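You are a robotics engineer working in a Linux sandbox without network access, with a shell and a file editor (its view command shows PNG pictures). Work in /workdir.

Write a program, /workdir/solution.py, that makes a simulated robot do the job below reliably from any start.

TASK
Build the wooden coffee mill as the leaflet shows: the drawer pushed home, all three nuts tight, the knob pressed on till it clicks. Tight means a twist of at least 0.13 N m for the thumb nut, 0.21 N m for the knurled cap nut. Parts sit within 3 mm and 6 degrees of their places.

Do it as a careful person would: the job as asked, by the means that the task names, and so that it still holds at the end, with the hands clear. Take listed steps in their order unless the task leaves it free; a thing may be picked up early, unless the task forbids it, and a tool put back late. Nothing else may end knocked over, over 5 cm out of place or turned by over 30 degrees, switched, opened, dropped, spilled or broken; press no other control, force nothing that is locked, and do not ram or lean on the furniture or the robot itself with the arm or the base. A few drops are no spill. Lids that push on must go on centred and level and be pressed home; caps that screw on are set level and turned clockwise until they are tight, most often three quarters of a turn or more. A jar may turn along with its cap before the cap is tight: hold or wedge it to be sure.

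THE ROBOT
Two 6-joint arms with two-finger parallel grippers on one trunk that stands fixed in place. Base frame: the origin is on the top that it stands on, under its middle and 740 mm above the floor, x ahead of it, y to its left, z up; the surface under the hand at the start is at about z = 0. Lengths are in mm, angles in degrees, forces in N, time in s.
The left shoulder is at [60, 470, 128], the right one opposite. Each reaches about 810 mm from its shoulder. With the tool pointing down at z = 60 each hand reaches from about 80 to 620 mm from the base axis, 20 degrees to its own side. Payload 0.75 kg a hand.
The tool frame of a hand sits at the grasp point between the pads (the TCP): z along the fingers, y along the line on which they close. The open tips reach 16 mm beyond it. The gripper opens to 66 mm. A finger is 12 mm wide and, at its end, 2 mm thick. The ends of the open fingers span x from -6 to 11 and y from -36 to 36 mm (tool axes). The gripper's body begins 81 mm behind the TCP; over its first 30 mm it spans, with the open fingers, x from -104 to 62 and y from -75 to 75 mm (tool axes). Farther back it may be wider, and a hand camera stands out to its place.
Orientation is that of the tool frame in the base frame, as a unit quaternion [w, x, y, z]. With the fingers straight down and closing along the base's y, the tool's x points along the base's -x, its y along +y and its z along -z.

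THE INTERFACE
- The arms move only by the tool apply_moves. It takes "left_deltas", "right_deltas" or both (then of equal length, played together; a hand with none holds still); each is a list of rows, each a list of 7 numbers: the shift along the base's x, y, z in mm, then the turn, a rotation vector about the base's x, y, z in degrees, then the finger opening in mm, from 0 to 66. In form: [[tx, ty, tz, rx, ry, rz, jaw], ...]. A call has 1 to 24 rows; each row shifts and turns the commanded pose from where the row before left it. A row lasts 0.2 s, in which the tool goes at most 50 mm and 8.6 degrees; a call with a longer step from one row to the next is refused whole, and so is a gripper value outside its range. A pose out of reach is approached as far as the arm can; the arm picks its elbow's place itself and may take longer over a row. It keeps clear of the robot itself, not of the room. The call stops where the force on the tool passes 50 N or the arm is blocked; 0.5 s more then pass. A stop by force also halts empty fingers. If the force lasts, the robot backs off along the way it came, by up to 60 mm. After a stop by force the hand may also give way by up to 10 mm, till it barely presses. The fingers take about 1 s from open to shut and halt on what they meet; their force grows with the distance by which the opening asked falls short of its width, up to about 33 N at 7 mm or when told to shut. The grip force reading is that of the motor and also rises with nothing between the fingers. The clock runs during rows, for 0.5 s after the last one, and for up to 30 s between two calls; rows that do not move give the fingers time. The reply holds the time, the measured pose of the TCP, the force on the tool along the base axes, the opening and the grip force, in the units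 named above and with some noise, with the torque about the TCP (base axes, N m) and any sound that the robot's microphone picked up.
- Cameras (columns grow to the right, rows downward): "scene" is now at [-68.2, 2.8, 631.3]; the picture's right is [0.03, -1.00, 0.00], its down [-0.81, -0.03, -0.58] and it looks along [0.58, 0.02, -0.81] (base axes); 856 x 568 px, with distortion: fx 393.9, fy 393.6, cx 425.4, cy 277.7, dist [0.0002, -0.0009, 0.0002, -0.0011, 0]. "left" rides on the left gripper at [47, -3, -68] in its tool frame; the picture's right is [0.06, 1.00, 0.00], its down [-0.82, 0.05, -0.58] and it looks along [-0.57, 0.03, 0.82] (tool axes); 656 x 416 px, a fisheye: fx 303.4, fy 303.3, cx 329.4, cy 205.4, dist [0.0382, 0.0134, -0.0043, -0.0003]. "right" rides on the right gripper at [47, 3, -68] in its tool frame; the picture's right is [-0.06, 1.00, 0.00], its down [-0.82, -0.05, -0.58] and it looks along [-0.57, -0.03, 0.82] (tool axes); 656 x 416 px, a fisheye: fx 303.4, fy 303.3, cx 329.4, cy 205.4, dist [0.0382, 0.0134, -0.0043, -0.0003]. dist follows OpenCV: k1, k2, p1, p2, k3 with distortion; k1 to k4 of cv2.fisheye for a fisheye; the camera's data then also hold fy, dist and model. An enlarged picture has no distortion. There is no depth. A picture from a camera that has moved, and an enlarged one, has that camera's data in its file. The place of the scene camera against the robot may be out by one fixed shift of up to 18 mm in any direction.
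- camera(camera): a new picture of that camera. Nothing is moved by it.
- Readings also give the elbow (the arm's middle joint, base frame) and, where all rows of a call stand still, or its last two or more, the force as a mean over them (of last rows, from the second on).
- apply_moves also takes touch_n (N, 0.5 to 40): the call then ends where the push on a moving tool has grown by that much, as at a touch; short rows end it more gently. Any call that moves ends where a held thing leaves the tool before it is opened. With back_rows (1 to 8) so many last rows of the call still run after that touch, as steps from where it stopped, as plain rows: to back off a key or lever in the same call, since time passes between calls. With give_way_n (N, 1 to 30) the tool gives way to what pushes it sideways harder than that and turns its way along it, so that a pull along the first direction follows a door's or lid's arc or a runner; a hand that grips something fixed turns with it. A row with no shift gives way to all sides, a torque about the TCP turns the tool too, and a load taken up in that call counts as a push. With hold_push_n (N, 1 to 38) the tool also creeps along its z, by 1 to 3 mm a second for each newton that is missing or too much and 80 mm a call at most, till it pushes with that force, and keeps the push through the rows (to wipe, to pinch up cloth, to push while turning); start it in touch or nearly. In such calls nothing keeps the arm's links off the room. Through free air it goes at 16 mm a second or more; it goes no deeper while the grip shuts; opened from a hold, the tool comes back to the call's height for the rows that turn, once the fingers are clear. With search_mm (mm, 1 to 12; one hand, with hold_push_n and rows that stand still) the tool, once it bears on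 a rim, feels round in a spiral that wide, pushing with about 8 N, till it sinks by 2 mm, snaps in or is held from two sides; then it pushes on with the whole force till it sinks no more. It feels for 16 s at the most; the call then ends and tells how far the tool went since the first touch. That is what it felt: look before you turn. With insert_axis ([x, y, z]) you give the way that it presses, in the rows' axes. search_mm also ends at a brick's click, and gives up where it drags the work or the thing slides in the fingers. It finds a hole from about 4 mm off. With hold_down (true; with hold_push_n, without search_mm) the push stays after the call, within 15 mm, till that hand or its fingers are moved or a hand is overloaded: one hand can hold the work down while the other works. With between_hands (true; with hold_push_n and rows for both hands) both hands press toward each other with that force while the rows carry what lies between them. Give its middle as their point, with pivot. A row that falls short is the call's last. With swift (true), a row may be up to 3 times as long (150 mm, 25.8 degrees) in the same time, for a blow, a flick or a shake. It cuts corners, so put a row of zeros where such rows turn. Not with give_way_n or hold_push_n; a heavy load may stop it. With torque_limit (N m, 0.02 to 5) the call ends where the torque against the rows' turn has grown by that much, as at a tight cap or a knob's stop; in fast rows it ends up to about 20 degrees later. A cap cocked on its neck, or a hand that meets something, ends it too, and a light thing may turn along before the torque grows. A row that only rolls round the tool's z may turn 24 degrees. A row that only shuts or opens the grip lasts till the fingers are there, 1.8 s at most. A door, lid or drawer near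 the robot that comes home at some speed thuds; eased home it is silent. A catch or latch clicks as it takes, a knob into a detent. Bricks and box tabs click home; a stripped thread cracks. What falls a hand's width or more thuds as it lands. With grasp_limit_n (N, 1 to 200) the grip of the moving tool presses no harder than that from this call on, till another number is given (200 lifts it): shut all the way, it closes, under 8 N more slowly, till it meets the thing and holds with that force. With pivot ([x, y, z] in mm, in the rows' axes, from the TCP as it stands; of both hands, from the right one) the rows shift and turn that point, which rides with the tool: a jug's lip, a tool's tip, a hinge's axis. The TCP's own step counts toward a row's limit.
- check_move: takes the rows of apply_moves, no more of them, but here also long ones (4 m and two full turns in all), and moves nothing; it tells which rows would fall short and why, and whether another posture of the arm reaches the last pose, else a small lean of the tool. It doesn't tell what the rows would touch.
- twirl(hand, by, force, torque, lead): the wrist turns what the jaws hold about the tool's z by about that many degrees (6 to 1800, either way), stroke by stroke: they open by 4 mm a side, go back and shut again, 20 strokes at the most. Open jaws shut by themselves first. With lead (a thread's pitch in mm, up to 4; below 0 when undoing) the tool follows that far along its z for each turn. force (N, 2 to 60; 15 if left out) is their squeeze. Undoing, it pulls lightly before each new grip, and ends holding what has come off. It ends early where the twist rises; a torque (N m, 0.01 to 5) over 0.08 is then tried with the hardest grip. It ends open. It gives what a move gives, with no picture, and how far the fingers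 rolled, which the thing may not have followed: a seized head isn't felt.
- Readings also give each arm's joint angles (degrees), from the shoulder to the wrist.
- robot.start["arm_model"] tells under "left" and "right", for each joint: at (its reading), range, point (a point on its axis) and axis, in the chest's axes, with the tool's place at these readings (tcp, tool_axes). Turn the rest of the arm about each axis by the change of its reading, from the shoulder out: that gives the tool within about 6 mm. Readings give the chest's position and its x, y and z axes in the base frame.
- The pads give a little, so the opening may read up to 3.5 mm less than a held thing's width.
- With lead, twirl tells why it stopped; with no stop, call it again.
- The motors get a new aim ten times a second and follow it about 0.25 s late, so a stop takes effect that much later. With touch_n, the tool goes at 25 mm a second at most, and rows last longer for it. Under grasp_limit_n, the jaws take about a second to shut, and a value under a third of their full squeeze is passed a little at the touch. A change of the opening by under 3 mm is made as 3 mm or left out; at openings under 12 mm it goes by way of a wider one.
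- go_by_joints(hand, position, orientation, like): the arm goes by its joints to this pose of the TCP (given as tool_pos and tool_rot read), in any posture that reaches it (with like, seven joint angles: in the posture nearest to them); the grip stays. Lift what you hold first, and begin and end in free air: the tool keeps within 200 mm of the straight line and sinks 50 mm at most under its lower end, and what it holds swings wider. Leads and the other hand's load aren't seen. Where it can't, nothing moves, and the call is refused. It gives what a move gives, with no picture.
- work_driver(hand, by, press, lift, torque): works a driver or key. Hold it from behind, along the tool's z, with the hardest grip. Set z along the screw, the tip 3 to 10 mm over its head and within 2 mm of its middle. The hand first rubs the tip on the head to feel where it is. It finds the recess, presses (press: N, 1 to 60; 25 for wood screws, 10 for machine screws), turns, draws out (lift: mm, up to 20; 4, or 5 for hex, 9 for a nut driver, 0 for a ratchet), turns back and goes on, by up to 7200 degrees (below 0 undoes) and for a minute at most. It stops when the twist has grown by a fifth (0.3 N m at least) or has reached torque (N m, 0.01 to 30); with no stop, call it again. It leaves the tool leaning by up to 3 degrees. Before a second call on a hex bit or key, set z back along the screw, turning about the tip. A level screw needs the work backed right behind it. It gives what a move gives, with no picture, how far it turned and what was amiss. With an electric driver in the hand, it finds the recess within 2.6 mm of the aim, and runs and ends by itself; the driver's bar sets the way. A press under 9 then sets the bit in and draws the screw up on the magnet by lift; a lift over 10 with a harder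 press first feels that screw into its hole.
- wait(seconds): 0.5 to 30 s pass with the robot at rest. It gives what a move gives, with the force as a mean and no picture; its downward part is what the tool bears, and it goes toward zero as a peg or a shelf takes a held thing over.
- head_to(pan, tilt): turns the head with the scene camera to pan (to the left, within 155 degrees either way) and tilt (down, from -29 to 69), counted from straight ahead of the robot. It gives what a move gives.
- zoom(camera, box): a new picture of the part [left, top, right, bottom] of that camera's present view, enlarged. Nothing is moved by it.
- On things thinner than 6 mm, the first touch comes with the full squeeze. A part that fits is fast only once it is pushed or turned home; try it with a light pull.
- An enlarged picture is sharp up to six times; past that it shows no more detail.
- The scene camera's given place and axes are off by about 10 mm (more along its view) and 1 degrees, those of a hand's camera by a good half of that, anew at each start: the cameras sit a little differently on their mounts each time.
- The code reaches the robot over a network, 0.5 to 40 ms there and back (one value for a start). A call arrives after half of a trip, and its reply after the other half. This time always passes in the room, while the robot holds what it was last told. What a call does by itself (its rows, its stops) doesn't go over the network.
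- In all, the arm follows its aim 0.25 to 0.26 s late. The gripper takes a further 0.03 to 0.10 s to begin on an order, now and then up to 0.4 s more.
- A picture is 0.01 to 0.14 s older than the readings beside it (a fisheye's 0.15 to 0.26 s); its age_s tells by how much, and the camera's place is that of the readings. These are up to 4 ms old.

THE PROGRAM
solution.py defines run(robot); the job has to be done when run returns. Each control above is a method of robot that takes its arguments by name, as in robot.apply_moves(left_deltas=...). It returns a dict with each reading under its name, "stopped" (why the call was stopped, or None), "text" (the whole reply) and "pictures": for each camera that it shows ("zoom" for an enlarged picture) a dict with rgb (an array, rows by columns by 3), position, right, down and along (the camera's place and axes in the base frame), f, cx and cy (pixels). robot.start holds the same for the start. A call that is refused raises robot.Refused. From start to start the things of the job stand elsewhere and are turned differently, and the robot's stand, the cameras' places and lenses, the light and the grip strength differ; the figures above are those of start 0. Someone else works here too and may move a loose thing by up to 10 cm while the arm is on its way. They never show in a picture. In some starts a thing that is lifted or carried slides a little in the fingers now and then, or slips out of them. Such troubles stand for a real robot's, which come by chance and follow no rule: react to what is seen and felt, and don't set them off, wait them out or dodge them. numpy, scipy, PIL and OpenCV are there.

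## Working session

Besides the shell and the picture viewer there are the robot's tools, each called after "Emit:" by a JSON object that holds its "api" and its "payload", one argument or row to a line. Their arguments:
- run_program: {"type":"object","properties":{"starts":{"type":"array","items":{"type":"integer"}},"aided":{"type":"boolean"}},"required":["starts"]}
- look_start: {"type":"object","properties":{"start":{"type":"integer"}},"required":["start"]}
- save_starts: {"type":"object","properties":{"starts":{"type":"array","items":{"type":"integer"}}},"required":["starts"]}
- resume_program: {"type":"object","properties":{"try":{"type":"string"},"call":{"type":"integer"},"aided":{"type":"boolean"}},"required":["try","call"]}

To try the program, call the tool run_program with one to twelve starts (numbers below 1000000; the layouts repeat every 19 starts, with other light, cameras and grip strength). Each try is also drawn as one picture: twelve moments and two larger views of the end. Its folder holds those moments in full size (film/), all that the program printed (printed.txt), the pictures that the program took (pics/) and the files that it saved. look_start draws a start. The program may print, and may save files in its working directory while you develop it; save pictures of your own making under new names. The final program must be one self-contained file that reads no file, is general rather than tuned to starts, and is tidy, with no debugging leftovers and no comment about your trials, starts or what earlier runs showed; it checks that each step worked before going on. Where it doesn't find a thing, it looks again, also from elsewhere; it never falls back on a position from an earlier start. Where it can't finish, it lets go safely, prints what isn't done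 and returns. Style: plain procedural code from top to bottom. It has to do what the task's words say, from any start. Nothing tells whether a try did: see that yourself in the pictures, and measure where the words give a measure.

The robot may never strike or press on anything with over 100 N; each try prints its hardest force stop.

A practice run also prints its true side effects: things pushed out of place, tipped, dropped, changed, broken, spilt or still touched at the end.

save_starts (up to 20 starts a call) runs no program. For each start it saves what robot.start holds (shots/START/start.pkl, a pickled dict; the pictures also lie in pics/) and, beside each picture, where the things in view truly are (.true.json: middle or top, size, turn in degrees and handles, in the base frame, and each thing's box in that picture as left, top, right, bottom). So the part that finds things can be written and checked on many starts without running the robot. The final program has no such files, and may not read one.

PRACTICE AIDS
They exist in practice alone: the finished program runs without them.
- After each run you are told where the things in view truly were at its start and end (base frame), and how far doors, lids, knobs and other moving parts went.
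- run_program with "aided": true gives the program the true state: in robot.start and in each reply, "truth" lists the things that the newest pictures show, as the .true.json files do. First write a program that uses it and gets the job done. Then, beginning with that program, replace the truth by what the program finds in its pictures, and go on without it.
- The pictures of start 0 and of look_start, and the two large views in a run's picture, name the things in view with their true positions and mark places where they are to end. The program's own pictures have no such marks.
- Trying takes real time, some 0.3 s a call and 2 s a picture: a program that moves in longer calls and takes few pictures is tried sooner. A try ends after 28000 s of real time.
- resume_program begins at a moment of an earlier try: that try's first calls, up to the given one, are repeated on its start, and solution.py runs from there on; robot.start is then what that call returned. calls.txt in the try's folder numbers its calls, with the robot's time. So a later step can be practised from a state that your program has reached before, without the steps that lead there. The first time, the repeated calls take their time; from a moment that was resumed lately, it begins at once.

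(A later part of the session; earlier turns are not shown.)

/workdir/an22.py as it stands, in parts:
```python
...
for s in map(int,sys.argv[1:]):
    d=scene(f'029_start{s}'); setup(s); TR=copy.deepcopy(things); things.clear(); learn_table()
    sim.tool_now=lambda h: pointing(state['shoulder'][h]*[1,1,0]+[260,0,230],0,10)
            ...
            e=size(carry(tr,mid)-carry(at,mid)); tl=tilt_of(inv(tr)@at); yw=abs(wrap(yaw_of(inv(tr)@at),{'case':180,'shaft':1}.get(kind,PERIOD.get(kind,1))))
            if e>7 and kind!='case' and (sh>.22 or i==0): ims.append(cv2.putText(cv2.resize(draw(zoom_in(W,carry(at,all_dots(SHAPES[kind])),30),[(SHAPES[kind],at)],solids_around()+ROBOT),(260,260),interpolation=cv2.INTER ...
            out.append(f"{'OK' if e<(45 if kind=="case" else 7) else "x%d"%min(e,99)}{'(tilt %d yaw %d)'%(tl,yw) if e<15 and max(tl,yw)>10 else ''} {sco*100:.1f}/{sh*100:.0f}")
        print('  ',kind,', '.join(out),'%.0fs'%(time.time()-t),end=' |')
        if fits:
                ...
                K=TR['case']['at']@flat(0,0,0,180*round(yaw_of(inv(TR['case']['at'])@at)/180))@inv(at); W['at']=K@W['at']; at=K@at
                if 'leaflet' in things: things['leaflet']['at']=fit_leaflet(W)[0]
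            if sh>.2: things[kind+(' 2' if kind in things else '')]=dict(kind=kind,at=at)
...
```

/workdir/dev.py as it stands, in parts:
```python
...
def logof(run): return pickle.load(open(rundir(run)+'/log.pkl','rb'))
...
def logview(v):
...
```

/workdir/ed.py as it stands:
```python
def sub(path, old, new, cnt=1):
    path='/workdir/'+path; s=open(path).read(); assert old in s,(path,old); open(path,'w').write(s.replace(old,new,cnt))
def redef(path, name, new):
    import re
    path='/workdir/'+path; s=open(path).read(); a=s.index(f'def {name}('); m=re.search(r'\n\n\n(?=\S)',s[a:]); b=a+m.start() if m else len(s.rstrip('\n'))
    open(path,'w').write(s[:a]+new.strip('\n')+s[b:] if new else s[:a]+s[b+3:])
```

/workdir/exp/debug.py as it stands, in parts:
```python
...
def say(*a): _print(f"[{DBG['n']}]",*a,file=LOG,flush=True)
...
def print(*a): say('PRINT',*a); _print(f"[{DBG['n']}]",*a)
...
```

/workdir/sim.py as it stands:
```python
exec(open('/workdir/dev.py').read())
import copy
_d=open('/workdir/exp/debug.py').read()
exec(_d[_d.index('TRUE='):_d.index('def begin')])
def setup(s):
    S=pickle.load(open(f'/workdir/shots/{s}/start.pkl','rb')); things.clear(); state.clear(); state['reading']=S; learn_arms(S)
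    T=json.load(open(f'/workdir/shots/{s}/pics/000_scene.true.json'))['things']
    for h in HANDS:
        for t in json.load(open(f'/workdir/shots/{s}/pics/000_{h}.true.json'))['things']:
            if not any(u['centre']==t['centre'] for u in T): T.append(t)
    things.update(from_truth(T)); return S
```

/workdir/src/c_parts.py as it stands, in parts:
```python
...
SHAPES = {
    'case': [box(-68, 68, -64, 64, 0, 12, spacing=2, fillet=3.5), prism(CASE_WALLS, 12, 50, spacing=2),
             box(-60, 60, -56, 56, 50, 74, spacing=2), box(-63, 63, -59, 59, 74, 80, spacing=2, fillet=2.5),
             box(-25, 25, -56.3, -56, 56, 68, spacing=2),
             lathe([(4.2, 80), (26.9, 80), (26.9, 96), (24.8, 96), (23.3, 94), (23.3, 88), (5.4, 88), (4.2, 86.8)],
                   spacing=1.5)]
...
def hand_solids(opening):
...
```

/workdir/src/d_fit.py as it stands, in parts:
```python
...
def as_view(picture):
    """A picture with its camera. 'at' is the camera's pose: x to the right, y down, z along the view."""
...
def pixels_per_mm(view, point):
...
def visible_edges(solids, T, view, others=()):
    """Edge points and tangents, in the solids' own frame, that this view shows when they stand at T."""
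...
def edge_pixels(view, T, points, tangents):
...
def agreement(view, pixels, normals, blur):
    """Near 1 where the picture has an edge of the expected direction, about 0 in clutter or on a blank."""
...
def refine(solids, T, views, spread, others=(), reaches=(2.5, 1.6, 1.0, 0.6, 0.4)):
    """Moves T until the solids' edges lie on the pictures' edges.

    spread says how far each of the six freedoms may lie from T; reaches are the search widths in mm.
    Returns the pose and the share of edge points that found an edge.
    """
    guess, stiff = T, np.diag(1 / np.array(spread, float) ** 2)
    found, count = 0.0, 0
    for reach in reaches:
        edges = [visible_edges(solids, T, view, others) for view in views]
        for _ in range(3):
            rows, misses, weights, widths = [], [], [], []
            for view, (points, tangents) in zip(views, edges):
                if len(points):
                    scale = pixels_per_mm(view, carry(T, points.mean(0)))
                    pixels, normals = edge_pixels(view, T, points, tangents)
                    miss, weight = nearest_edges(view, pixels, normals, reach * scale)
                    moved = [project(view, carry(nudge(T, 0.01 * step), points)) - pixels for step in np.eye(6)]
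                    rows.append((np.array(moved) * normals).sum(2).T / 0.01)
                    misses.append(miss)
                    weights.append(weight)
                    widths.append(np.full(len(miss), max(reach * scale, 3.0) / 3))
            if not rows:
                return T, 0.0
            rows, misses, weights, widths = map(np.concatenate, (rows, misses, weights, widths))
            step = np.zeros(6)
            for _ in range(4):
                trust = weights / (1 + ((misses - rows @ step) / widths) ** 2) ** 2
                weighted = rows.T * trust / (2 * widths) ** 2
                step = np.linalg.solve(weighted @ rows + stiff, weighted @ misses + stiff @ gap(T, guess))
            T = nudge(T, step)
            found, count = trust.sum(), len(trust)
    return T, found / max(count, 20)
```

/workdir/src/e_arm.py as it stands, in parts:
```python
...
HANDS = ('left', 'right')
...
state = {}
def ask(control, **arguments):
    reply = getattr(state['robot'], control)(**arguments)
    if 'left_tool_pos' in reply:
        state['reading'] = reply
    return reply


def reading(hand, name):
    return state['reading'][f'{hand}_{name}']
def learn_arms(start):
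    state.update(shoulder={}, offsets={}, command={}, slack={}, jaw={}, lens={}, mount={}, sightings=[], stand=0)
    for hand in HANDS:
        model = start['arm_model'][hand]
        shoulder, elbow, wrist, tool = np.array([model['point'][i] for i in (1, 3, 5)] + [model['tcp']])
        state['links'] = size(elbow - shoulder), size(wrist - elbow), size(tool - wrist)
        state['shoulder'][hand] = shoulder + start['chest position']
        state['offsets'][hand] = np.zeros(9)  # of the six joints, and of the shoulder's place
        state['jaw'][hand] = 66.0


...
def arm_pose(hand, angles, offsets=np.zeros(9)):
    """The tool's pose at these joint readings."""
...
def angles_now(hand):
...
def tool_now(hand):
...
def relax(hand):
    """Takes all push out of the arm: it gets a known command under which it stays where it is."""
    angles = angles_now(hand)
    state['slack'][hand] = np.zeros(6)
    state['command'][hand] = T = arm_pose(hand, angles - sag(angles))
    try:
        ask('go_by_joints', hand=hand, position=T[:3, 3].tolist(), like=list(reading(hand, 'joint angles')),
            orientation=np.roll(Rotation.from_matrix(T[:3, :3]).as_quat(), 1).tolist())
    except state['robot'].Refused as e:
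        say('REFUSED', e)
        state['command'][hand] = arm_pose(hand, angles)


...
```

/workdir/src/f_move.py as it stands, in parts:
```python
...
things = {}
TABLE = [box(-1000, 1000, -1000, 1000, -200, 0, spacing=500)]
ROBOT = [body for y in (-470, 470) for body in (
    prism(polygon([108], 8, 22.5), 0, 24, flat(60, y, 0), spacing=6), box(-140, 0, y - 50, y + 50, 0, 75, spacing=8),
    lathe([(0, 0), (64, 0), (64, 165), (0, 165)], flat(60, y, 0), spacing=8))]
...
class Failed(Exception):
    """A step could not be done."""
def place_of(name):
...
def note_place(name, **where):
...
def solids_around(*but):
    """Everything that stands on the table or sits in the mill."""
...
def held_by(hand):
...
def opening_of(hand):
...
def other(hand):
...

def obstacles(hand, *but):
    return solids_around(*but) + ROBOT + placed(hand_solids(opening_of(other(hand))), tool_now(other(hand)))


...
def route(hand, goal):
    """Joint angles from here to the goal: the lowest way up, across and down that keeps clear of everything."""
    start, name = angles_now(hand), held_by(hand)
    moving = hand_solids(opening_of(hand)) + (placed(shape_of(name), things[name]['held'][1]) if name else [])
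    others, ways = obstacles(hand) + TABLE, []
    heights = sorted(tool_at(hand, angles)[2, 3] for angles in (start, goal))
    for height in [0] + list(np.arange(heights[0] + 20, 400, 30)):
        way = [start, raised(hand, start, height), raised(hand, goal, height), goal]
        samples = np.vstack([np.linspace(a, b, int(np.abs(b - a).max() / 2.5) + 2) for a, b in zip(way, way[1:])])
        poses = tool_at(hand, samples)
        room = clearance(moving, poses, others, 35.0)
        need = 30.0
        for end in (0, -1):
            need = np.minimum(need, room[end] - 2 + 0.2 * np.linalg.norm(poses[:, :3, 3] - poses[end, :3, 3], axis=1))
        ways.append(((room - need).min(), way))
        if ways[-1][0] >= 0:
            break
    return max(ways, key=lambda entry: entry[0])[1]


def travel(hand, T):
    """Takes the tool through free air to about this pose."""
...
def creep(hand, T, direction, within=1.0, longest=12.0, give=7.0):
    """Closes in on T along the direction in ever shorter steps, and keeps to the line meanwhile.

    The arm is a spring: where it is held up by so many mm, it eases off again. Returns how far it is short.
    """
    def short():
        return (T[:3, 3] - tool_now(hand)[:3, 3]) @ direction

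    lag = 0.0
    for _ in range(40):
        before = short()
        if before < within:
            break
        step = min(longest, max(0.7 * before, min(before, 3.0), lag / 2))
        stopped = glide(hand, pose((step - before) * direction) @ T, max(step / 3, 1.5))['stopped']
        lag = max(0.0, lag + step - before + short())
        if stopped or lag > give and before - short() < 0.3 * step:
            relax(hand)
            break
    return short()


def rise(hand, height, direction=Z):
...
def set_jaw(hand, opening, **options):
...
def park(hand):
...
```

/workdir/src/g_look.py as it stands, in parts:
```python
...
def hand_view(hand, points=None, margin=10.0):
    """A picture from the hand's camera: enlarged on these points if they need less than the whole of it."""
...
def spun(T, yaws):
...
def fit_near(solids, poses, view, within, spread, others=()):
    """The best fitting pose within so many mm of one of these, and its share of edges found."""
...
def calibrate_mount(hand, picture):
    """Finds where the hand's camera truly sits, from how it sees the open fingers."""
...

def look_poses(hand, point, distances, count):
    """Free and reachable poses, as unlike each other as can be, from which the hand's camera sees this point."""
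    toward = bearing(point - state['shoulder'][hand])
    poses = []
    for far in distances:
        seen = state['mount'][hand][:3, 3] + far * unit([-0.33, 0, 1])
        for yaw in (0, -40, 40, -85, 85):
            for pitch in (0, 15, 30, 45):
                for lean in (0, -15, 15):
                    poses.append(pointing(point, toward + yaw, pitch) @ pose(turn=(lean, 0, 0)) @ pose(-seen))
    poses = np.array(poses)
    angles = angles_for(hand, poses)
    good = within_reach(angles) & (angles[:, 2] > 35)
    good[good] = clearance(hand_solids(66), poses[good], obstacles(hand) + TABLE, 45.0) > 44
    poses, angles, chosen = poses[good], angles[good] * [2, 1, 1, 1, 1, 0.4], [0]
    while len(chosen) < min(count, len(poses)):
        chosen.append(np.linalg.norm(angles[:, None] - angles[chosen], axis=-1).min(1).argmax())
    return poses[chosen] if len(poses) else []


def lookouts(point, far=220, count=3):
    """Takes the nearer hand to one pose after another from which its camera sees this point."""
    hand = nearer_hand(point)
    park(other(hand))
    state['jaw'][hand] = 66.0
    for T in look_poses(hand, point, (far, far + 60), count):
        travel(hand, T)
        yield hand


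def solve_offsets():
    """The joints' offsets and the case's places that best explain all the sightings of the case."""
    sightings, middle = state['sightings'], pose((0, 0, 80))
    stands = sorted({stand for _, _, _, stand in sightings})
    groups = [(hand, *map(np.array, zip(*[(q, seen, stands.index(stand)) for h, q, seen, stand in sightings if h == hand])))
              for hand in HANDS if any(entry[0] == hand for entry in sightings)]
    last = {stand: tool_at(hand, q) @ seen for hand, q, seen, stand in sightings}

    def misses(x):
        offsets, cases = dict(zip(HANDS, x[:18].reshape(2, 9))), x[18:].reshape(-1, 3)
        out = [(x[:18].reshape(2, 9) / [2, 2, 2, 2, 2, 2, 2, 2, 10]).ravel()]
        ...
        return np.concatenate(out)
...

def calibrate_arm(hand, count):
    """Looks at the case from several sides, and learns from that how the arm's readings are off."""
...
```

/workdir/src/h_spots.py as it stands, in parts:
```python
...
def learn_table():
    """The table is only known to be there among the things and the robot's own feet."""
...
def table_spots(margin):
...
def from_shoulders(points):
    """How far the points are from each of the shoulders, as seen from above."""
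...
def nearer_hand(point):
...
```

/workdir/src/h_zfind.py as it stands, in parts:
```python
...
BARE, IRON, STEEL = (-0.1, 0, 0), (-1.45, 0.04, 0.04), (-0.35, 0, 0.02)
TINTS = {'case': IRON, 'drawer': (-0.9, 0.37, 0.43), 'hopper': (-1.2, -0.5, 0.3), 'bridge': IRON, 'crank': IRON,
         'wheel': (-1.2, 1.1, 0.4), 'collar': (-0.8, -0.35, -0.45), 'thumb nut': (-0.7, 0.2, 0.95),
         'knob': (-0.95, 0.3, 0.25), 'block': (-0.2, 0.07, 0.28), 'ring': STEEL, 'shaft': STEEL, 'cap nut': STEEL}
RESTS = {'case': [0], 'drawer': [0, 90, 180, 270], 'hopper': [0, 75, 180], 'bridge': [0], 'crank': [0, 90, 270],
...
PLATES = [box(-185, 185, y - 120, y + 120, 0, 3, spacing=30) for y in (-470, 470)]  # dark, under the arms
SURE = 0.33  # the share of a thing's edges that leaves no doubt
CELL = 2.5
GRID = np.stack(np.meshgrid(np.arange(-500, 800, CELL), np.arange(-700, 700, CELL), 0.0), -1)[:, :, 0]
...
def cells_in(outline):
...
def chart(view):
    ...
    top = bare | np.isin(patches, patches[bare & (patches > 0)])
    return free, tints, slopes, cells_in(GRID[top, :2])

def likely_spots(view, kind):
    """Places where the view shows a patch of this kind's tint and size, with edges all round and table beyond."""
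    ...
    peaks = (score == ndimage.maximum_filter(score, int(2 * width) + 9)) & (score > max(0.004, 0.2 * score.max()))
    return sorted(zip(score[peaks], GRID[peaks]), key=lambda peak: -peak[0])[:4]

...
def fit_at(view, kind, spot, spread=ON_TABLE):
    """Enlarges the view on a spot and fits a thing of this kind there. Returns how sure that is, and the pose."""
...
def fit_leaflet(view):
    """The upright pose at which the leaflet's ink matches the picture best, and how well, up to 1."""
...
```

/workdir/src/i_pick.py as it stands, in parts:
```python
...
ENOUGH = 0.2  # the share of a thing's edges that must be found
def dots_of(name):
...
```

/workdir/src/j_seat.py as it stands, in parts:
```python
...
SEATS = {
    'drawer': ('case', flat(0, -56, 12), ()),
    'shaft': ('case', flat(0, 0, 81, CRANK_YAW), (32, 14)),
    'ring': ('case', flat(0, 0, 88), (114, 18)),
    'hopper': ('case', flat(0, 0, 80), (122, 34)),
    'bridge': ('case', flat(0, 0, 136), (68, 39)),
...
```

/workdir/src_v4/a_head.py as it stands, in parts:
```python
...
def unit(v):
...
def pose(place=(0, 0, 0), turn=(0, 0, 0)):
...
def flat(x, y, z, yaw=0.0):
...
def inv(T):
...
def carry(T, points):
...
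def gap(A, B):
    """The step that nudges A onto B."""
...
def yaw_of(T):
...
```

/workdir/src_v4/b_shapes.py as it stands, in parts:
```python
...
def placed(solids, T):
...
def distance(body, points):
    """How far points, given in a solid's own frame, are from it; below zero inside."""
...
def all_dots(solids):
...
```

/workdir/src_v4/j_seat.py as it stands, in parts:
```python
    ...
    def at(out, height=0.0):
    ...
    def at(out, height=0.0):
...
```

```bash
cd /workdir && python3 - <<'E'
from ed import *
p='src/d_fit.py'
sub(p,"""    Returns the pose and the share of edge points that found an edge.
""","""    Returns the pose and the share of edge points that found an edge; it is low if those all run one way.
""")
sub(p,"    found, count = 0.0, 0\n","")
sub(p,"rows, misses, weights, widths = [], [], [], []","found = []")
sub(p,"""                    rows.append((np.array(moved) * normals).sum(2).T / 0.01)
                    misses.append(miss)
                    weights.append(weight)
                    widths.append(np.full(len(miss), max(reach * scale, 3.0) / 3))
            if not rows:
                return T, 0.0
            rows, misses, weights, widths = map(np.concatenate, (rows, misses, weights, widths))
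""","""                    found.append(((np.array(moved) * normals).sum(2).T / 0.01, miss, weight,
                                  np.full(len(miss), max(reach * scale, 3.0) / 3), normals))
            if not found:
                return T, 0.0
            rows, misses, weights, widths, normals = map(np.concatenate, zip(*found))
""")
sub(p,"""            found, count = trust.sum(), len(trust)
    return T, found / max(count, 20)""","""    return T, np.sqrt(abs(np.linalg.det(normals.T * trust @ normals)) / max(np.linalg.det(normals.T @ normals), 100))""")
p='src/h_zfind.py'
sub(p,"""    return free, tints, slopes, cells_in(GRID[top, :2])""","""    top = cells_in(GRID[top, :2]) & (from_shoulders(GRID).min(0) < 660)
    if place_of('leaflet') is not None:
        top &= carry(inv(place_of('leaflet')), GRID)[..., 1] < 80
    return free, tints, slopes, top""")
sub('an22.py',"things.clear(); learn_table()","things.clear(); learn_table(); things['leaflet']=dict(kind='leaflet')")
sub('an22.py',"if 'leaflet' in things: things","if 'at' in things['leaflet']: things")
sub('an22.py',"(sh>.22 or i==0)","(sh>.17)")
sub('an22.py',"""            out.append(f"{'OK'""","""            if sh>.15 or e<(45 if kind=='case' else 12): out.append(f"#{i} {'OK'""")
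sub('an22.py',",'%.0fs'%(time.time()-t),end",",end")
E
(python3 an22.py 0 1 2 3 4 > o1.txt 2>&1 &  python3 an22.py 5 6 7 8 9 > o2.txt 2>&1; wait); cat o1.txt o2.txt
```

```text
START 0 leaflet 0.87 [ 4.82 15.7  -0.84] 2s
   case #0 OK 3.2/40 |   drawer #0 OK 2.6/50 |   hopper #0 OK 3.4/47 |   bridge #0 OK 1.4/60 |   crank #1 OK 1.3/56 |   wheel #0 OK 11.7/34 |   collar #0 OK 13.5/52 |   thumb nut #0 OK 9.0/51 |   thumb nut #0 OK 1.7/43 |   knob #0 OK 9.3/41 |   block #0 OK 5.7/27 |   ring #1 OK(tilt 0 yaw 16) 15.6/50 |   shaft #0 OK 22.4/38, #1 OK 15.7/37 |   cap nut  |
START 1 leaflet 0.81 [ 29.49 -19.83  -1.75] 2s
   case #0 OK 6.4/42 |   drawer #0 OK 5.4/53, #1 x99 2.0/25 |   hopper #0 OK 7.6/50 |   bridge #0 OK 2.5/45 |   crank #0 OK 2.9/57 |   wheel #0 OK 11.4/34 |   collar #0 OK 20.0/53 |   thumb nut #0 OK 22.1/51, #1 OK 21.7/49 |   thumb nut #0 OK 21.6/49 |   knob #0 OK 13.7/36 |   block #0 OK 16.2/29 |   ring #2 OK(tilt 0 yaw 81) 31.3/45 |   shaft #1 OK 39.5/33 |   cap nut #0 OK(tilt 179 yaw 0) 44.1/19 |
START 2 leaflet 0.93 [-18.27   7.76   2.5 ] 2s
   case #0 OK 12.2/39 |   drawer #0 OK 7.5/44 |   hopper #0 OK 10.2/52 |   bridge #0 OK 3.0/53 |   crank #0 OK 2.9/48, #1 x99 1.8/15 |   wheel #0 OK 5.9/16 |   collar #0 OK 19.1/45 |   thumb nut #0 OK 24.7/42, #1 OK 23.0/43 |   thumb nut #0 OK 24.7/42 |   knob #0 OK 25.6/39 |   block #0 OK 18.4/25 |   ring #0 OK 34.9/41 |   shaft #1 OK 35.8/27 |   cap nut #0 OK 39.4/19 |
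START 3 leaflet 0.80  1s
   case #0 OK 9.0/44 |   drawer #0 OK 6.1/50 |   hopper #0 OK 6.6/54 |   bridge #0 OK 3.1/49 |   crank #1 OK 2.9/58 |   wheel #0 OK 9.6/32 |   collar #0 OK 18.2/56 |   thumb nut #0 OK 18.9/53, #1 OK 17.4/52 |   thumb nut #0 OK 17.4/52 |   knob #0 OK 18.1/39 |   block #0 OK 17.3/22, #2 x99 4.5/15 |   ring #1 OK 22.6/44, #3 x99 16.0/15 |   shaft #2 OK 17.2/31, #3 OK 17.1/30 |   cap nut #0 OK 20.9/11 |
START 4 leaflet 0.87 [ 2.25 -5.37  1.64] 1s
   case #0 OK 11.4/42 |   drawer #0 OK 10.4/58 |   hopper #0 OK 7.4/45 |   bridge #1 OK 2.5/46 |   crank #0 OK 4.0/54 |   wheel #0 OK 17.1/33 |   collar #0 OK 14.1/20 |   thumb nut #0 OK 23.3/49, #1 OK 19.1/40 |   thumb nut #0 OK 19.1/40 |   knob #0 OK 19.6/31 |   block #0 OK 13.5/20 |   ring #2 OK(tilt 0 yaw 49) 32.2/38 |   shaft #1 OK 46.1/29, #2 OK 34.6/28 |   cap nut #0 x8 47.6/10 |
START 5 leaflet 0.97 [-9.04 11.51 -1.11] 2s
   case #0 OK 10.2/39 |   drawer #0 OK 7.1/44, #2 x99 1.6/20 |   hopper #0 OK 7.2/46 |   bridge #0 OK 2.3/53 |   crank #2 OK 2.5/48 |   wheel #0 OK 18.9/30 |   collar #0 OK 24.4/43 |   thumb nut #0 OK 13.8/48, #1 x99 4.9/16, #2 OK 3.5/15 |   thumb nut #0 x99 4.9/16, #1 OK 3.5/15 |   knob #1 OK 11.5/37, #2 OK 11.0/37 |   block #0 OK 13.9/21 |   ring #1 OK(tilt 0 yaw 68) 27.5/41, #2 OK(tilt 0 yaw 63) 26.5/42 |   shaft #1 OK 27.9/33, #3 OK 22.8/32 |   cap nut #0 OK 41.9/24 |
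START 6 leaflet 0.83 [ 19.03 -12.58   3.04] 2s
   case #0 OK 8.1/38 |   drawer #0 OK 4.6/44 |   hopper #0 OK 7.1/52 |   bridge #0 OK 2.3/51 |   crank #0 OK 2.7/52 |   wheel #0 OK 20.4/35 |   collar #0 OK 16.1/49 |   thumb nut #0 OK 11.2/45, #1 OK 10.1/47 |   thumb nut #0 OK 11.2/45 |   knob #0 OK 13.1/38, #1 OK 13.0/38 |   block #0 OK 10.2/23 |   ring #0 OK(tilt 0 yaw 17) 22.3/46 |   shaft  |   cap nut #2 OK 14.2/14 |
START 7 leaflet 0.86 [-3.68 -0.88 -1.13] 2s
   case #0 OK 12.2/45 |   drawer #0 OK 7.7/58 |   hopper #0 OK 11.3/58 |   bridge #1 OK 2.3/53 |   crank #0 OK 3.8/56 |   wheel #0 OK 14.9/32 |   collar #0 OK 19.9/50 |   thumb nut #0 OK 18.3/53, #1 OK 16.5/58 |   thumb nut #0 OK 18.3/53 |   knob #0 OK 14.0/40 |   block #0 OK 19.3/24, #2 x99 4.6/24 |   ring  |   shaft #1 OK 40.5/41, #2 OK 24.5/41 |   cap nut #0 OK 46.0/27, #1 x99 20.1/17 |
START 8 leaflet 0.32  2s
   case #0 OK 5.6/37 |   drawer #0 OK 6.2/57, #1 x99 1.7/16 |   hopper #0 OK 2.9/48 |   bridge #0 OK 1.5/51 |   crank #0 OK 1.5/58 |   wheel #0 OK 6.2/37 |   collar #0 OK 17.6/53 |   thumb nut #0 OK 7.1/48, #1 OK 4.3/46 |   thumb nut #0 OK 4.3/46 |   knob #0 OK 12.4/45 |   block #0 OK 4.0/9 |   ring  |   shaft  |   cap nut  |
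START 9 leaflet 0.81 [ 23.72 -10.     1.93] 2s
   case #0 OK 4.0/36 |   drawer #0 OK 5.1/41 |   hopper #0 OK 2.6/45 |   bridge #0 OK 1.8/50 |   crank #0 OK 1.6/51 |   wheel #0 OK 20.1/32 |   collar #0 OK 24.7/41 |   thumb nut #0 OK 26.4/39, #1 OK 22.6/45 |   thumb nut #0 OK 26.4/39 |   knob #0 OK 11.0/29 |   block #0 OK 7.5/16 |   ring #1 OK 19.3/42 |   shaft #1 OK 22.9/29, #3 OK 13.2/28 |   cap nut #0 x9(tilt 179 yaw 0) 43.1/8 |
```

```bash
cd /workdir && sed -n 1,200p src/h_zfind.py | grep -n "^def "
```

```text
25:def free_pixels(view):
37:def on_grid(view, image, height):
43:def soft(image, width):
47:def cells_in(outline):
52:def likeness(tints, tint):
56:def chart(view):
75:def likely_spots(view, kind):
92:def rests(kind, spot, tilt):
103:def fit_at(view, kind, spot, spread=ON_TABLE):
119:def fit_leaflet(view):
```

```bash
cd /workdir && cat > an29.py <<'E'
exec(open('dev.py').read())
def front_shown(view, at):
    points, tangents = visible_edges(SHAPES['case'], at, view)
    front = (np.abs(points[:, 0]) < 32) & (points[:, 1] < 0) & (np.abs(points[:, 2] - 42) < 28)
    return agreement(view, *edge_pixels(view, at, points[front], tangents[front]), 0.8 * pixels_per_mm(view, at[:3, 3]))
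for r in ('22_10','22_16','22_17','22_3','22_5','22_7'):
    L=logof(r); out=[]
    for v in L['views'][:12]:
        V=logview(v); k,T,s,T0=v['fits'][0]; a,b=(front_shown(V,t) for t in spun(T,(0,180)))
        out.append(f"T{len(a)}:{a.mean():.2f}" if len(a)>len(b) else f"F{len(b)}:{b.mean():.2f}" if len(b) else '-')
    print(r,*out)
E
python3 an29.py; grep -h "rel \[\|twists\|\] nut " runs/02[3-6]*/log.txt | cut -c1-110 | head -50
```

```text
22_10 - - F145:0.25 T145:0.80 F145:0.27 F121:0.43 - T92:0.80 F145:0.32 - T144:0.90 T120:0.85
22_16 - T80:0.85 T144:0.94 T95:0.74 T143:0.94 F86:0.55 F87:0.33 F145:0.23 F144:0.24 - F145:0.19 F144:0.25
22_17 F91:0.19 F144:0.30 F145:0.20 - F145:0.23 F145:0.24 - F145:0.19 T89:0.78 T144:0.81 F143:0.27 -
22_3 - T145:0.93 - T89:0.73 F145:0.19 T127:0.92 - - T145:0.89 F145:0.10 T91:0.65 T121:0.89
22_5 - T145:0.91 - T91:0.77 F145:0.23 T121:0.92 - T145:0.88 - F145:0.16 T88:0.76 T121:0.93
22_7 T52:0.92 T144:0.93 T24:0.94 T144:0.91 F145:0.18 T145:0.85 - T145:0.92 - T92:0.70 F145:0.19 T121:0.95
[398] rel [-0.93  0.55  8.58 -1.15 -0.48  0.01]
[403] nut 0.41099074070425723 [-0.53  0.73  7.59 -0.94 -0.42 -6.6 ] [('mill case', 64.0), ('burr shaft', -1.0)
[409] nut 0.43058079984437464 [-0.53  0.74  6.68 -0.75 -0.42  2.54] [('mill case', 64.0), ('burr shaft', -1.0)
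[415] nut 0.417118894328514 [-0.48  0.7   5.92 -0.73 -0.45  7.61] [('mill case', 64.0), ('burr shaft', -1.0), 
[421] nut 0.4137891830829197 [-0.46  0.79  4.78 -0.54 -0.39 12.26] [('mill case', 64.0), ('burr shaft', -1.0),
[427] nut 0.37652330159518743 [-0.51  0.75  4.03 -0.56 -0.5  14.09] [('mill case', 64.0), ('burr shaft', -1.0)
[435] nut 0.384140702469734 [ -0.58   0.73   2.99  -0.76  -0.19 -11.32] [('mill case', 64.0), ('burr shaft', -
[442] nut 0.3737357884685524 [-0.6   0.67  2.69 -0.53 -0.36  6.02] [('mill case', 64.0), ('burr shaft', -1.0),
[447] twists [0.   0.21 0.43]
[452] nut 0.41142609154324467 [-0.52  0.69  2.57 -0.65 -0.46  5.25] [('mill case', 64.0), ('burr shaft', -1.0)
[479] rel [ 1.41  0.75  6.44  0.3  -0.57 -0.02]
[484] nut 0.38019820172492647 [ 1.08  1.94  6.8  -0.08 -0.9  14.58] [('mill case', 64.0), ('burr shaft', 111.0
[490] nut 0.40286208967611775 [  0.69   2.21   6.    -0.54  -0.8  -14.74] [('mill case', 64.0), ('burr shaft',
[498] nut 0.38134433565668413 [ 1.16  2.23  6.21 -0.18 -0.84 -7.  ] [('mill case', 64.0), ('burr shaft', -56.0
[491] nut 0.3924018786763955 [ 1.1   1.98  6.71 -0.01 -0.97 14.54] [('mill case', 64.0), ('burr shaft', 113.0)
[497] nut 0.38145799165134164 [  0.91   1.68   5.75  -0.32  -0.87 -11.82] [('mill case', 64.0), ('burr shaft',
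[503] nut 0.36636693053786124 [ 0.69  1.53  4.72 -0.36 -1.1  -3.7 ] [('mill case', 64.0), ('burr shaft', 97.0)
[509] nut 0.3964123162229792 [ 1.05  1.55  3.9  -0.18 -0.78  5.09] [('mill case', 64.0), ('burr shaft', 97.0),
[517] nut 0.39829680096702863 [ 0.76  1.67  2.76  0.08 -1.17 10.72] [('mill case', 64.0), ('burr shaft', 96.0)
[523] nut 0.3909886184719577 [ 0.81  1.75  1.94  0.03 -1.2  15.58] [('mill case', 64.0), ('burr shaft', 95.0),
[529] nut 0.3959937551459924 [  0.77   1.8    0.98  -0.34  -0.85 -11.41] [('mill case', 64.0), ('burr shaft', 
[536] nut 0.405476129903084 [ 0.96  1.75  0.95 -0.09 -1.07 11.76] [('mill case', 64.0), ('burr shaft', 105.0),
[550] twists [ 0.   -0.06  0.04  0.13  0.21  0.24  0.25  0.32  0.35  0.42]
[555] nut 0.4053256645507622 [ 1.35  2.02  0.82 -0.21 -1.21  6.53] [('mill case', 64.0), ('burr shaft', 84.0),
```

```bash
cd /workdir && cp -r src src_v7 && python3 - <<'E'
from ed import *
# ---- arm
p='src/e_arm.py'
sub(p,"""        state['reading'] = reply
    return reply""","""        state['reading'] = reply
    sounds = ''.join(line for line in reply['text'].split('\\n') if 'heard' in line)
    state['clicked'] |= 'snap' in sounds or 'click' in sounds
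    return reply""")
sub(p,"mount={}, sightings=[], stand=0)","mount={})")
sub(p,"""    except state['robot'].Refused as e:
        say('REFUSED', e)
""","""    except state['robot'].Refused:
""")
sub(p,"""            relax(hand)
            break
    return reply""","""            relax(hand)
            if 'left the tool' in reply['text'] and held_by(hand):
                raise Failed(f'the {held_by(hand)} slipped from the fingers')
            break
    return reply""")
# ---- move
p='src/f_move.py'
sub(p,"""def obstacles(hand, *but):
    return solids_around(*but) + ROBOT + placed(hand_solids(opening_of(other(hand))), tool_now(other(hand)))""",
'''def missing(names):
    return [name for name in names if place_of(name) is None]


def obstacles(hand):
    """What the hand has to keep clear of. A part that isn't found yet may stand anywhere on the table."""
    level = 100 if missing(['shaft']) else 40 if missing(SEATS) else 0
    return (solids_around() + ROBOT + placed(TABLE, pose(level * Z))
            + placed(hand_solids(opening_of(other(hand))), tool_now(other(hand))))''')
sub(p,"obstacles(hand) + TABLE, []","obstacles(hand), []")
# ---- look
p='src/g_look.py'
sub(p,"def look_poses(hand, point, distances, count):","def look_poses(hand, point, far, count, pitches):")
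sub(p,"""    for far in distances:
        seen = state['mount'][hand][:3, 3] + far * unit([-0.33, 0, 1])
        for yaw in (0, -40, 40, -85, 85):
            for pitch in (0, 15, 30, 45):""","""    for farther in (0, 60, 120):
        seen = state['mount'][hand][:3, 3] + (far + farther) * unit([-0.33, 0, 1])
        for pitch in pitches:
            for yaw in (0, -40, 40, -85, 85):""")
sub(p,"poses[good], obstacles(hand) + TABLE, 45.0)","poses[good], obstacles(hand), 45.0)")
redef(p,'lookouts','''
def lookouts(point, far=220, count=3, pitches=(0, 15, 30, 45), hand=None):
    """Takes a hand, by default the nearer, to one pose after another from which its camera sees this point."""
    for hand in [hand] if hand else [nearer_hand(point), other(nearer_hand(point))]:
        park(other(hand))
        for T in look_poses(hand, point, far, count, pitches):
            travel(hand, T)
            if state['jaw'][hand] < 66:
                set_jaw(hand, 66)
            yield hand
            count -= 1
        if not count:
            return
''')
redef(p,'solve_offsets','''
def solve_offsets(sightings):
    """The joints' offsets and the case's place that best explain all the sightings of the case."""
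    def misses(x):
        offsets = dict(zip(HANDS, x[:18].reshape(2, 9)))
        errors = np.array([arm_pose(hand, angles, offsets[hand]) @ seen for hand, angles, seen in sightings])
        errors = inv(flat(x[18], x[19], 80, x[20])) @ errors @ pose(80 * Z)
        return np.r_[(x[:18].reshape(2, 9) / [2, 2, 2, 2, 2, 2, 2, 2, 10]).ravel(), errors[:, :3, 3].ravel() / 0.6,
                     Rotation.from_matrix(errors[:, :3, :3]).as_rotvec(degrees=True).ravel() / 0.15]

    case = place_of('case')
    first = np.r_[state['offsets']['left'], state['offsets']['right'], case[:2, 3], yaw_of(case)]
    x = optimize.least_squares(misses, first, loss='soft_l1', max_nfev=40).x
    state['offsets'] = dict(zip(HANDS, x[:18].reshape(2, 9)))
    note_place('case', at=flat(x[18], x[19], 0, x[20]))


def shows_front(view, at):
    """How much speaks for the drawer's opening being where it would be with the case at this pose."""
    points, tangents = visible_edges(SHAPES['case'], at, view)
    front = (np.abs(points[:, 0]) < 32) & (points[:, 1] < 0) & (np.abs(points[:, 2] - 42) < 28)
    pixels, normals = edge_pixels(view, at, points[front], tangents[front])
    return (agreement(view, pixels, normals, 0.8 * pixels_per_mm(view, at[:3, 3])) - 0.55).sum()
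''')
redef(p,'calibrate_arm','''
def calibrate_arms():
    """Looks at the case from several sides, and learns from that where its front is and how the readings are off."""
    sightings, front = [], 0.0
    for hand in HANDS:
        seen = 0
        for _ in lookouts(carry(place_of('case'), 70 * Z), 230, 7, hand=hand):
            view = hand_view(hand, dots_of('case'), 15 if seen else 45)
            at, share = fit_near(SHAPES['case'], spun(place_of('case'), [0] if seen else [0, -6, 6]), view,
                                 25 if seen else 70, (30, 30, 30, 5, 5, 5), solids_around('case') + ROBOT)
            if share > ENOUGH:
                seen += 1
                front += shows_front(view, at) - shows_front(view, at @ flat(0, 0, 0, 180))
                sightings.append((hand, angles_now(hand), inv(tool_now(hand)) @ at))
                solve_offsets(sightings)
        if seen < 2:
            raise Failed(f'the {hand} hand does not get to see the case')
    if front < 0:
        note_place('case', at=place_of('case') @ flat(0, 0, 0, 180))
''')
# ---- finder
p='src/h_zfind.py'
sub(p,"SURE = 0.33 ","SURE = 0.29 ")
sub(p,"""'knob': (-0.95, 0.3, 0.25), 'block': (-0.2, 0.07, 0.28), 'ring': STEEL, 'shaft': STEEL, 'cap nut': STEEL}""",
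"""'knob': (-0.95, 0.3, 0.25), 'ring': STEEL, 'shaft': STEEL, 'block': (-0.2, 0.07, 0.28), 'cap nut': STEEL}""")
sub(p,"CELL = 2.5","PANS = (0, 70, -70, 140, -140)\nCELL = 2.5")
sub(p,"key=lambda peak: -peak[0])[:4]","key=lambda peak: -peak[0])[:5]")
open(p,'a').write('''

def head_view(pan):
    for hand in HANDS:
        park(hand)
    ask('head_to', pan=pan, tilt=64)
    view = as_view(ask('camera', camera='scene')['pictures']['scene'])
    return dict(view, camera='scene', at=view['at'] @ state['head'])


def correct_head(view, seen, true):
    """Takes the head's camera to sit so that what it saw at one pose is at the other."""
    state['head'] = state['head'] @ inv(view['at']) @ true @ inv(seen) @ view['at']
    view['at'] = true @ inv(seen) @ view['at']


def find_case():
    for pan in PANS:
        view = head_view(pan)
        for _, spot in likely_spots(view, 'case'):
            share, at = fit_at(view, 'case', spot, (30, 30, 30, 3, 3, 20))
            if share > ENOUGH:
                note_place('case', at=flat(*at[:2, 3], 0, yaw_of(at)))
                correct_head(view, at, place_of('case'))
                return view
    raise Failed('the case is nowhere to be seen')


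def find_leaflet():
    best = 0.5
    for pan in PANS:
        at, match = fit_leaflet(head_view(pan))
        if match > best:
            best = match
            note_place('leaflet', at=at)
        if best > 0.75:
            return


def vantage_views(near):
    """One view of the table after another: from the head, and from the hands, beginning near this point."""
    yield head_view(0)
    yield from map(hand_view, lookouts(near, 260, 2))
    yield from map(head_view, PANS[1:])
    spots = table_spots(-60)
    while len(spots):
        near = spots[np.linalg.norm(spots - near, axis=1).argmin()]
        spots = spots[np.linalg.norm(spots - near, axis=1) > 220]
        yield from map(hand_view, lookouts(near, 260, 1))


def look_closer(name, point):
    if min(distance(body, carry(inv(body['at']), point)) for body in solids_around() + ROBOT) < 3:
        return
    for hand in lookouts(point, 200, 2, (15, 0, 30)):
        share, at = fit_at(hand_view(hand), things[name]['kind'], point)
        if share > 0.22:
            note_place(name, at=at)
        if not 0.1 < share <= 0.22:
            return


def search(names, near):
    """Finds these things on the table. What a view leaves in doubt, a hand goes to look at."""
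    for number, view in enumerate(vantage_views(near)):
        doubts = []
        for name in missing(names):
            kind, guesses = things[name]['kind'], []
            for score, spot in likely_spots(view, kind):
                share, at = fit_at(view, kind, spot)
                if share > SURE and (number == 0 or view['camera'] in HANDS):
                    note_place(name, at=at)
                    break
                if share > 0.05:
                    guesses.append((score * share, share, name, carry(at, all_dots(SHAPES[kind]).mean(0))))
            doubts += sorted(guesses, key=lambda guess: -guess[0])[:2]
        for _, _, name, point in sorted(doubts, key=lambda doubt: -doubt[1]):
            if missing([name]):
                look_closer(name, point)
        if not missing(names) or number > 1 and not missing(SEATS):
            return
    raise Failed(f'the {missing(names)[0]} is nowhere to be seen')


def survey():
    """Finds everything on the table, and calibrates the cameras and the arms on the way."""
    names = sorted([*SEATS, 'block'], key=lambda name: list(TINTS).index(name.rstrip(' 12')))
    things.update({name: dict(kind=name.rstrip(' 12')) for name in ['case', 'leaflet', *names]})
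    for hand in HANDS:
        calibrate_mount(hand, state['robot'].start['pictures'][hand])
    for hand in HANDS:
        relax(hand)
    learn_table()
    view = find_case()
    find_leaflet()
    first = place_of('case')
    calibrate_arms()
    case = place_of('case')
    correct_head(view, min(spun(first, (0, 180)), key=lambda at: abs(gap(at, case)[5])), case)
    find_leaflet()
    learn_table()
    search(names, case[:3, 3] + 120 * unit(case[:3, 3]))
    learn_table()
''')
E
sed -n 1,12p src/i_pick.py
```

```text
# ---------------------------------------------------------------- taking things up and setting them down

FACETS = {'thumb nut': (0, 10, 20), 'cap nut': (0, 10, 20), 'wheel': (0, 12, 24)}  # yaws at which to seek the knurls
ENOUGH = 0.2  # the share of a thing's edges that must be found


def dots_of(name):
    return carry(place_of(name), all_dots(shape_of(name)))


def see_on_table(hand, name, within):
    """Looks at a thing near where it is believed to be, and corrects that belief."""
```

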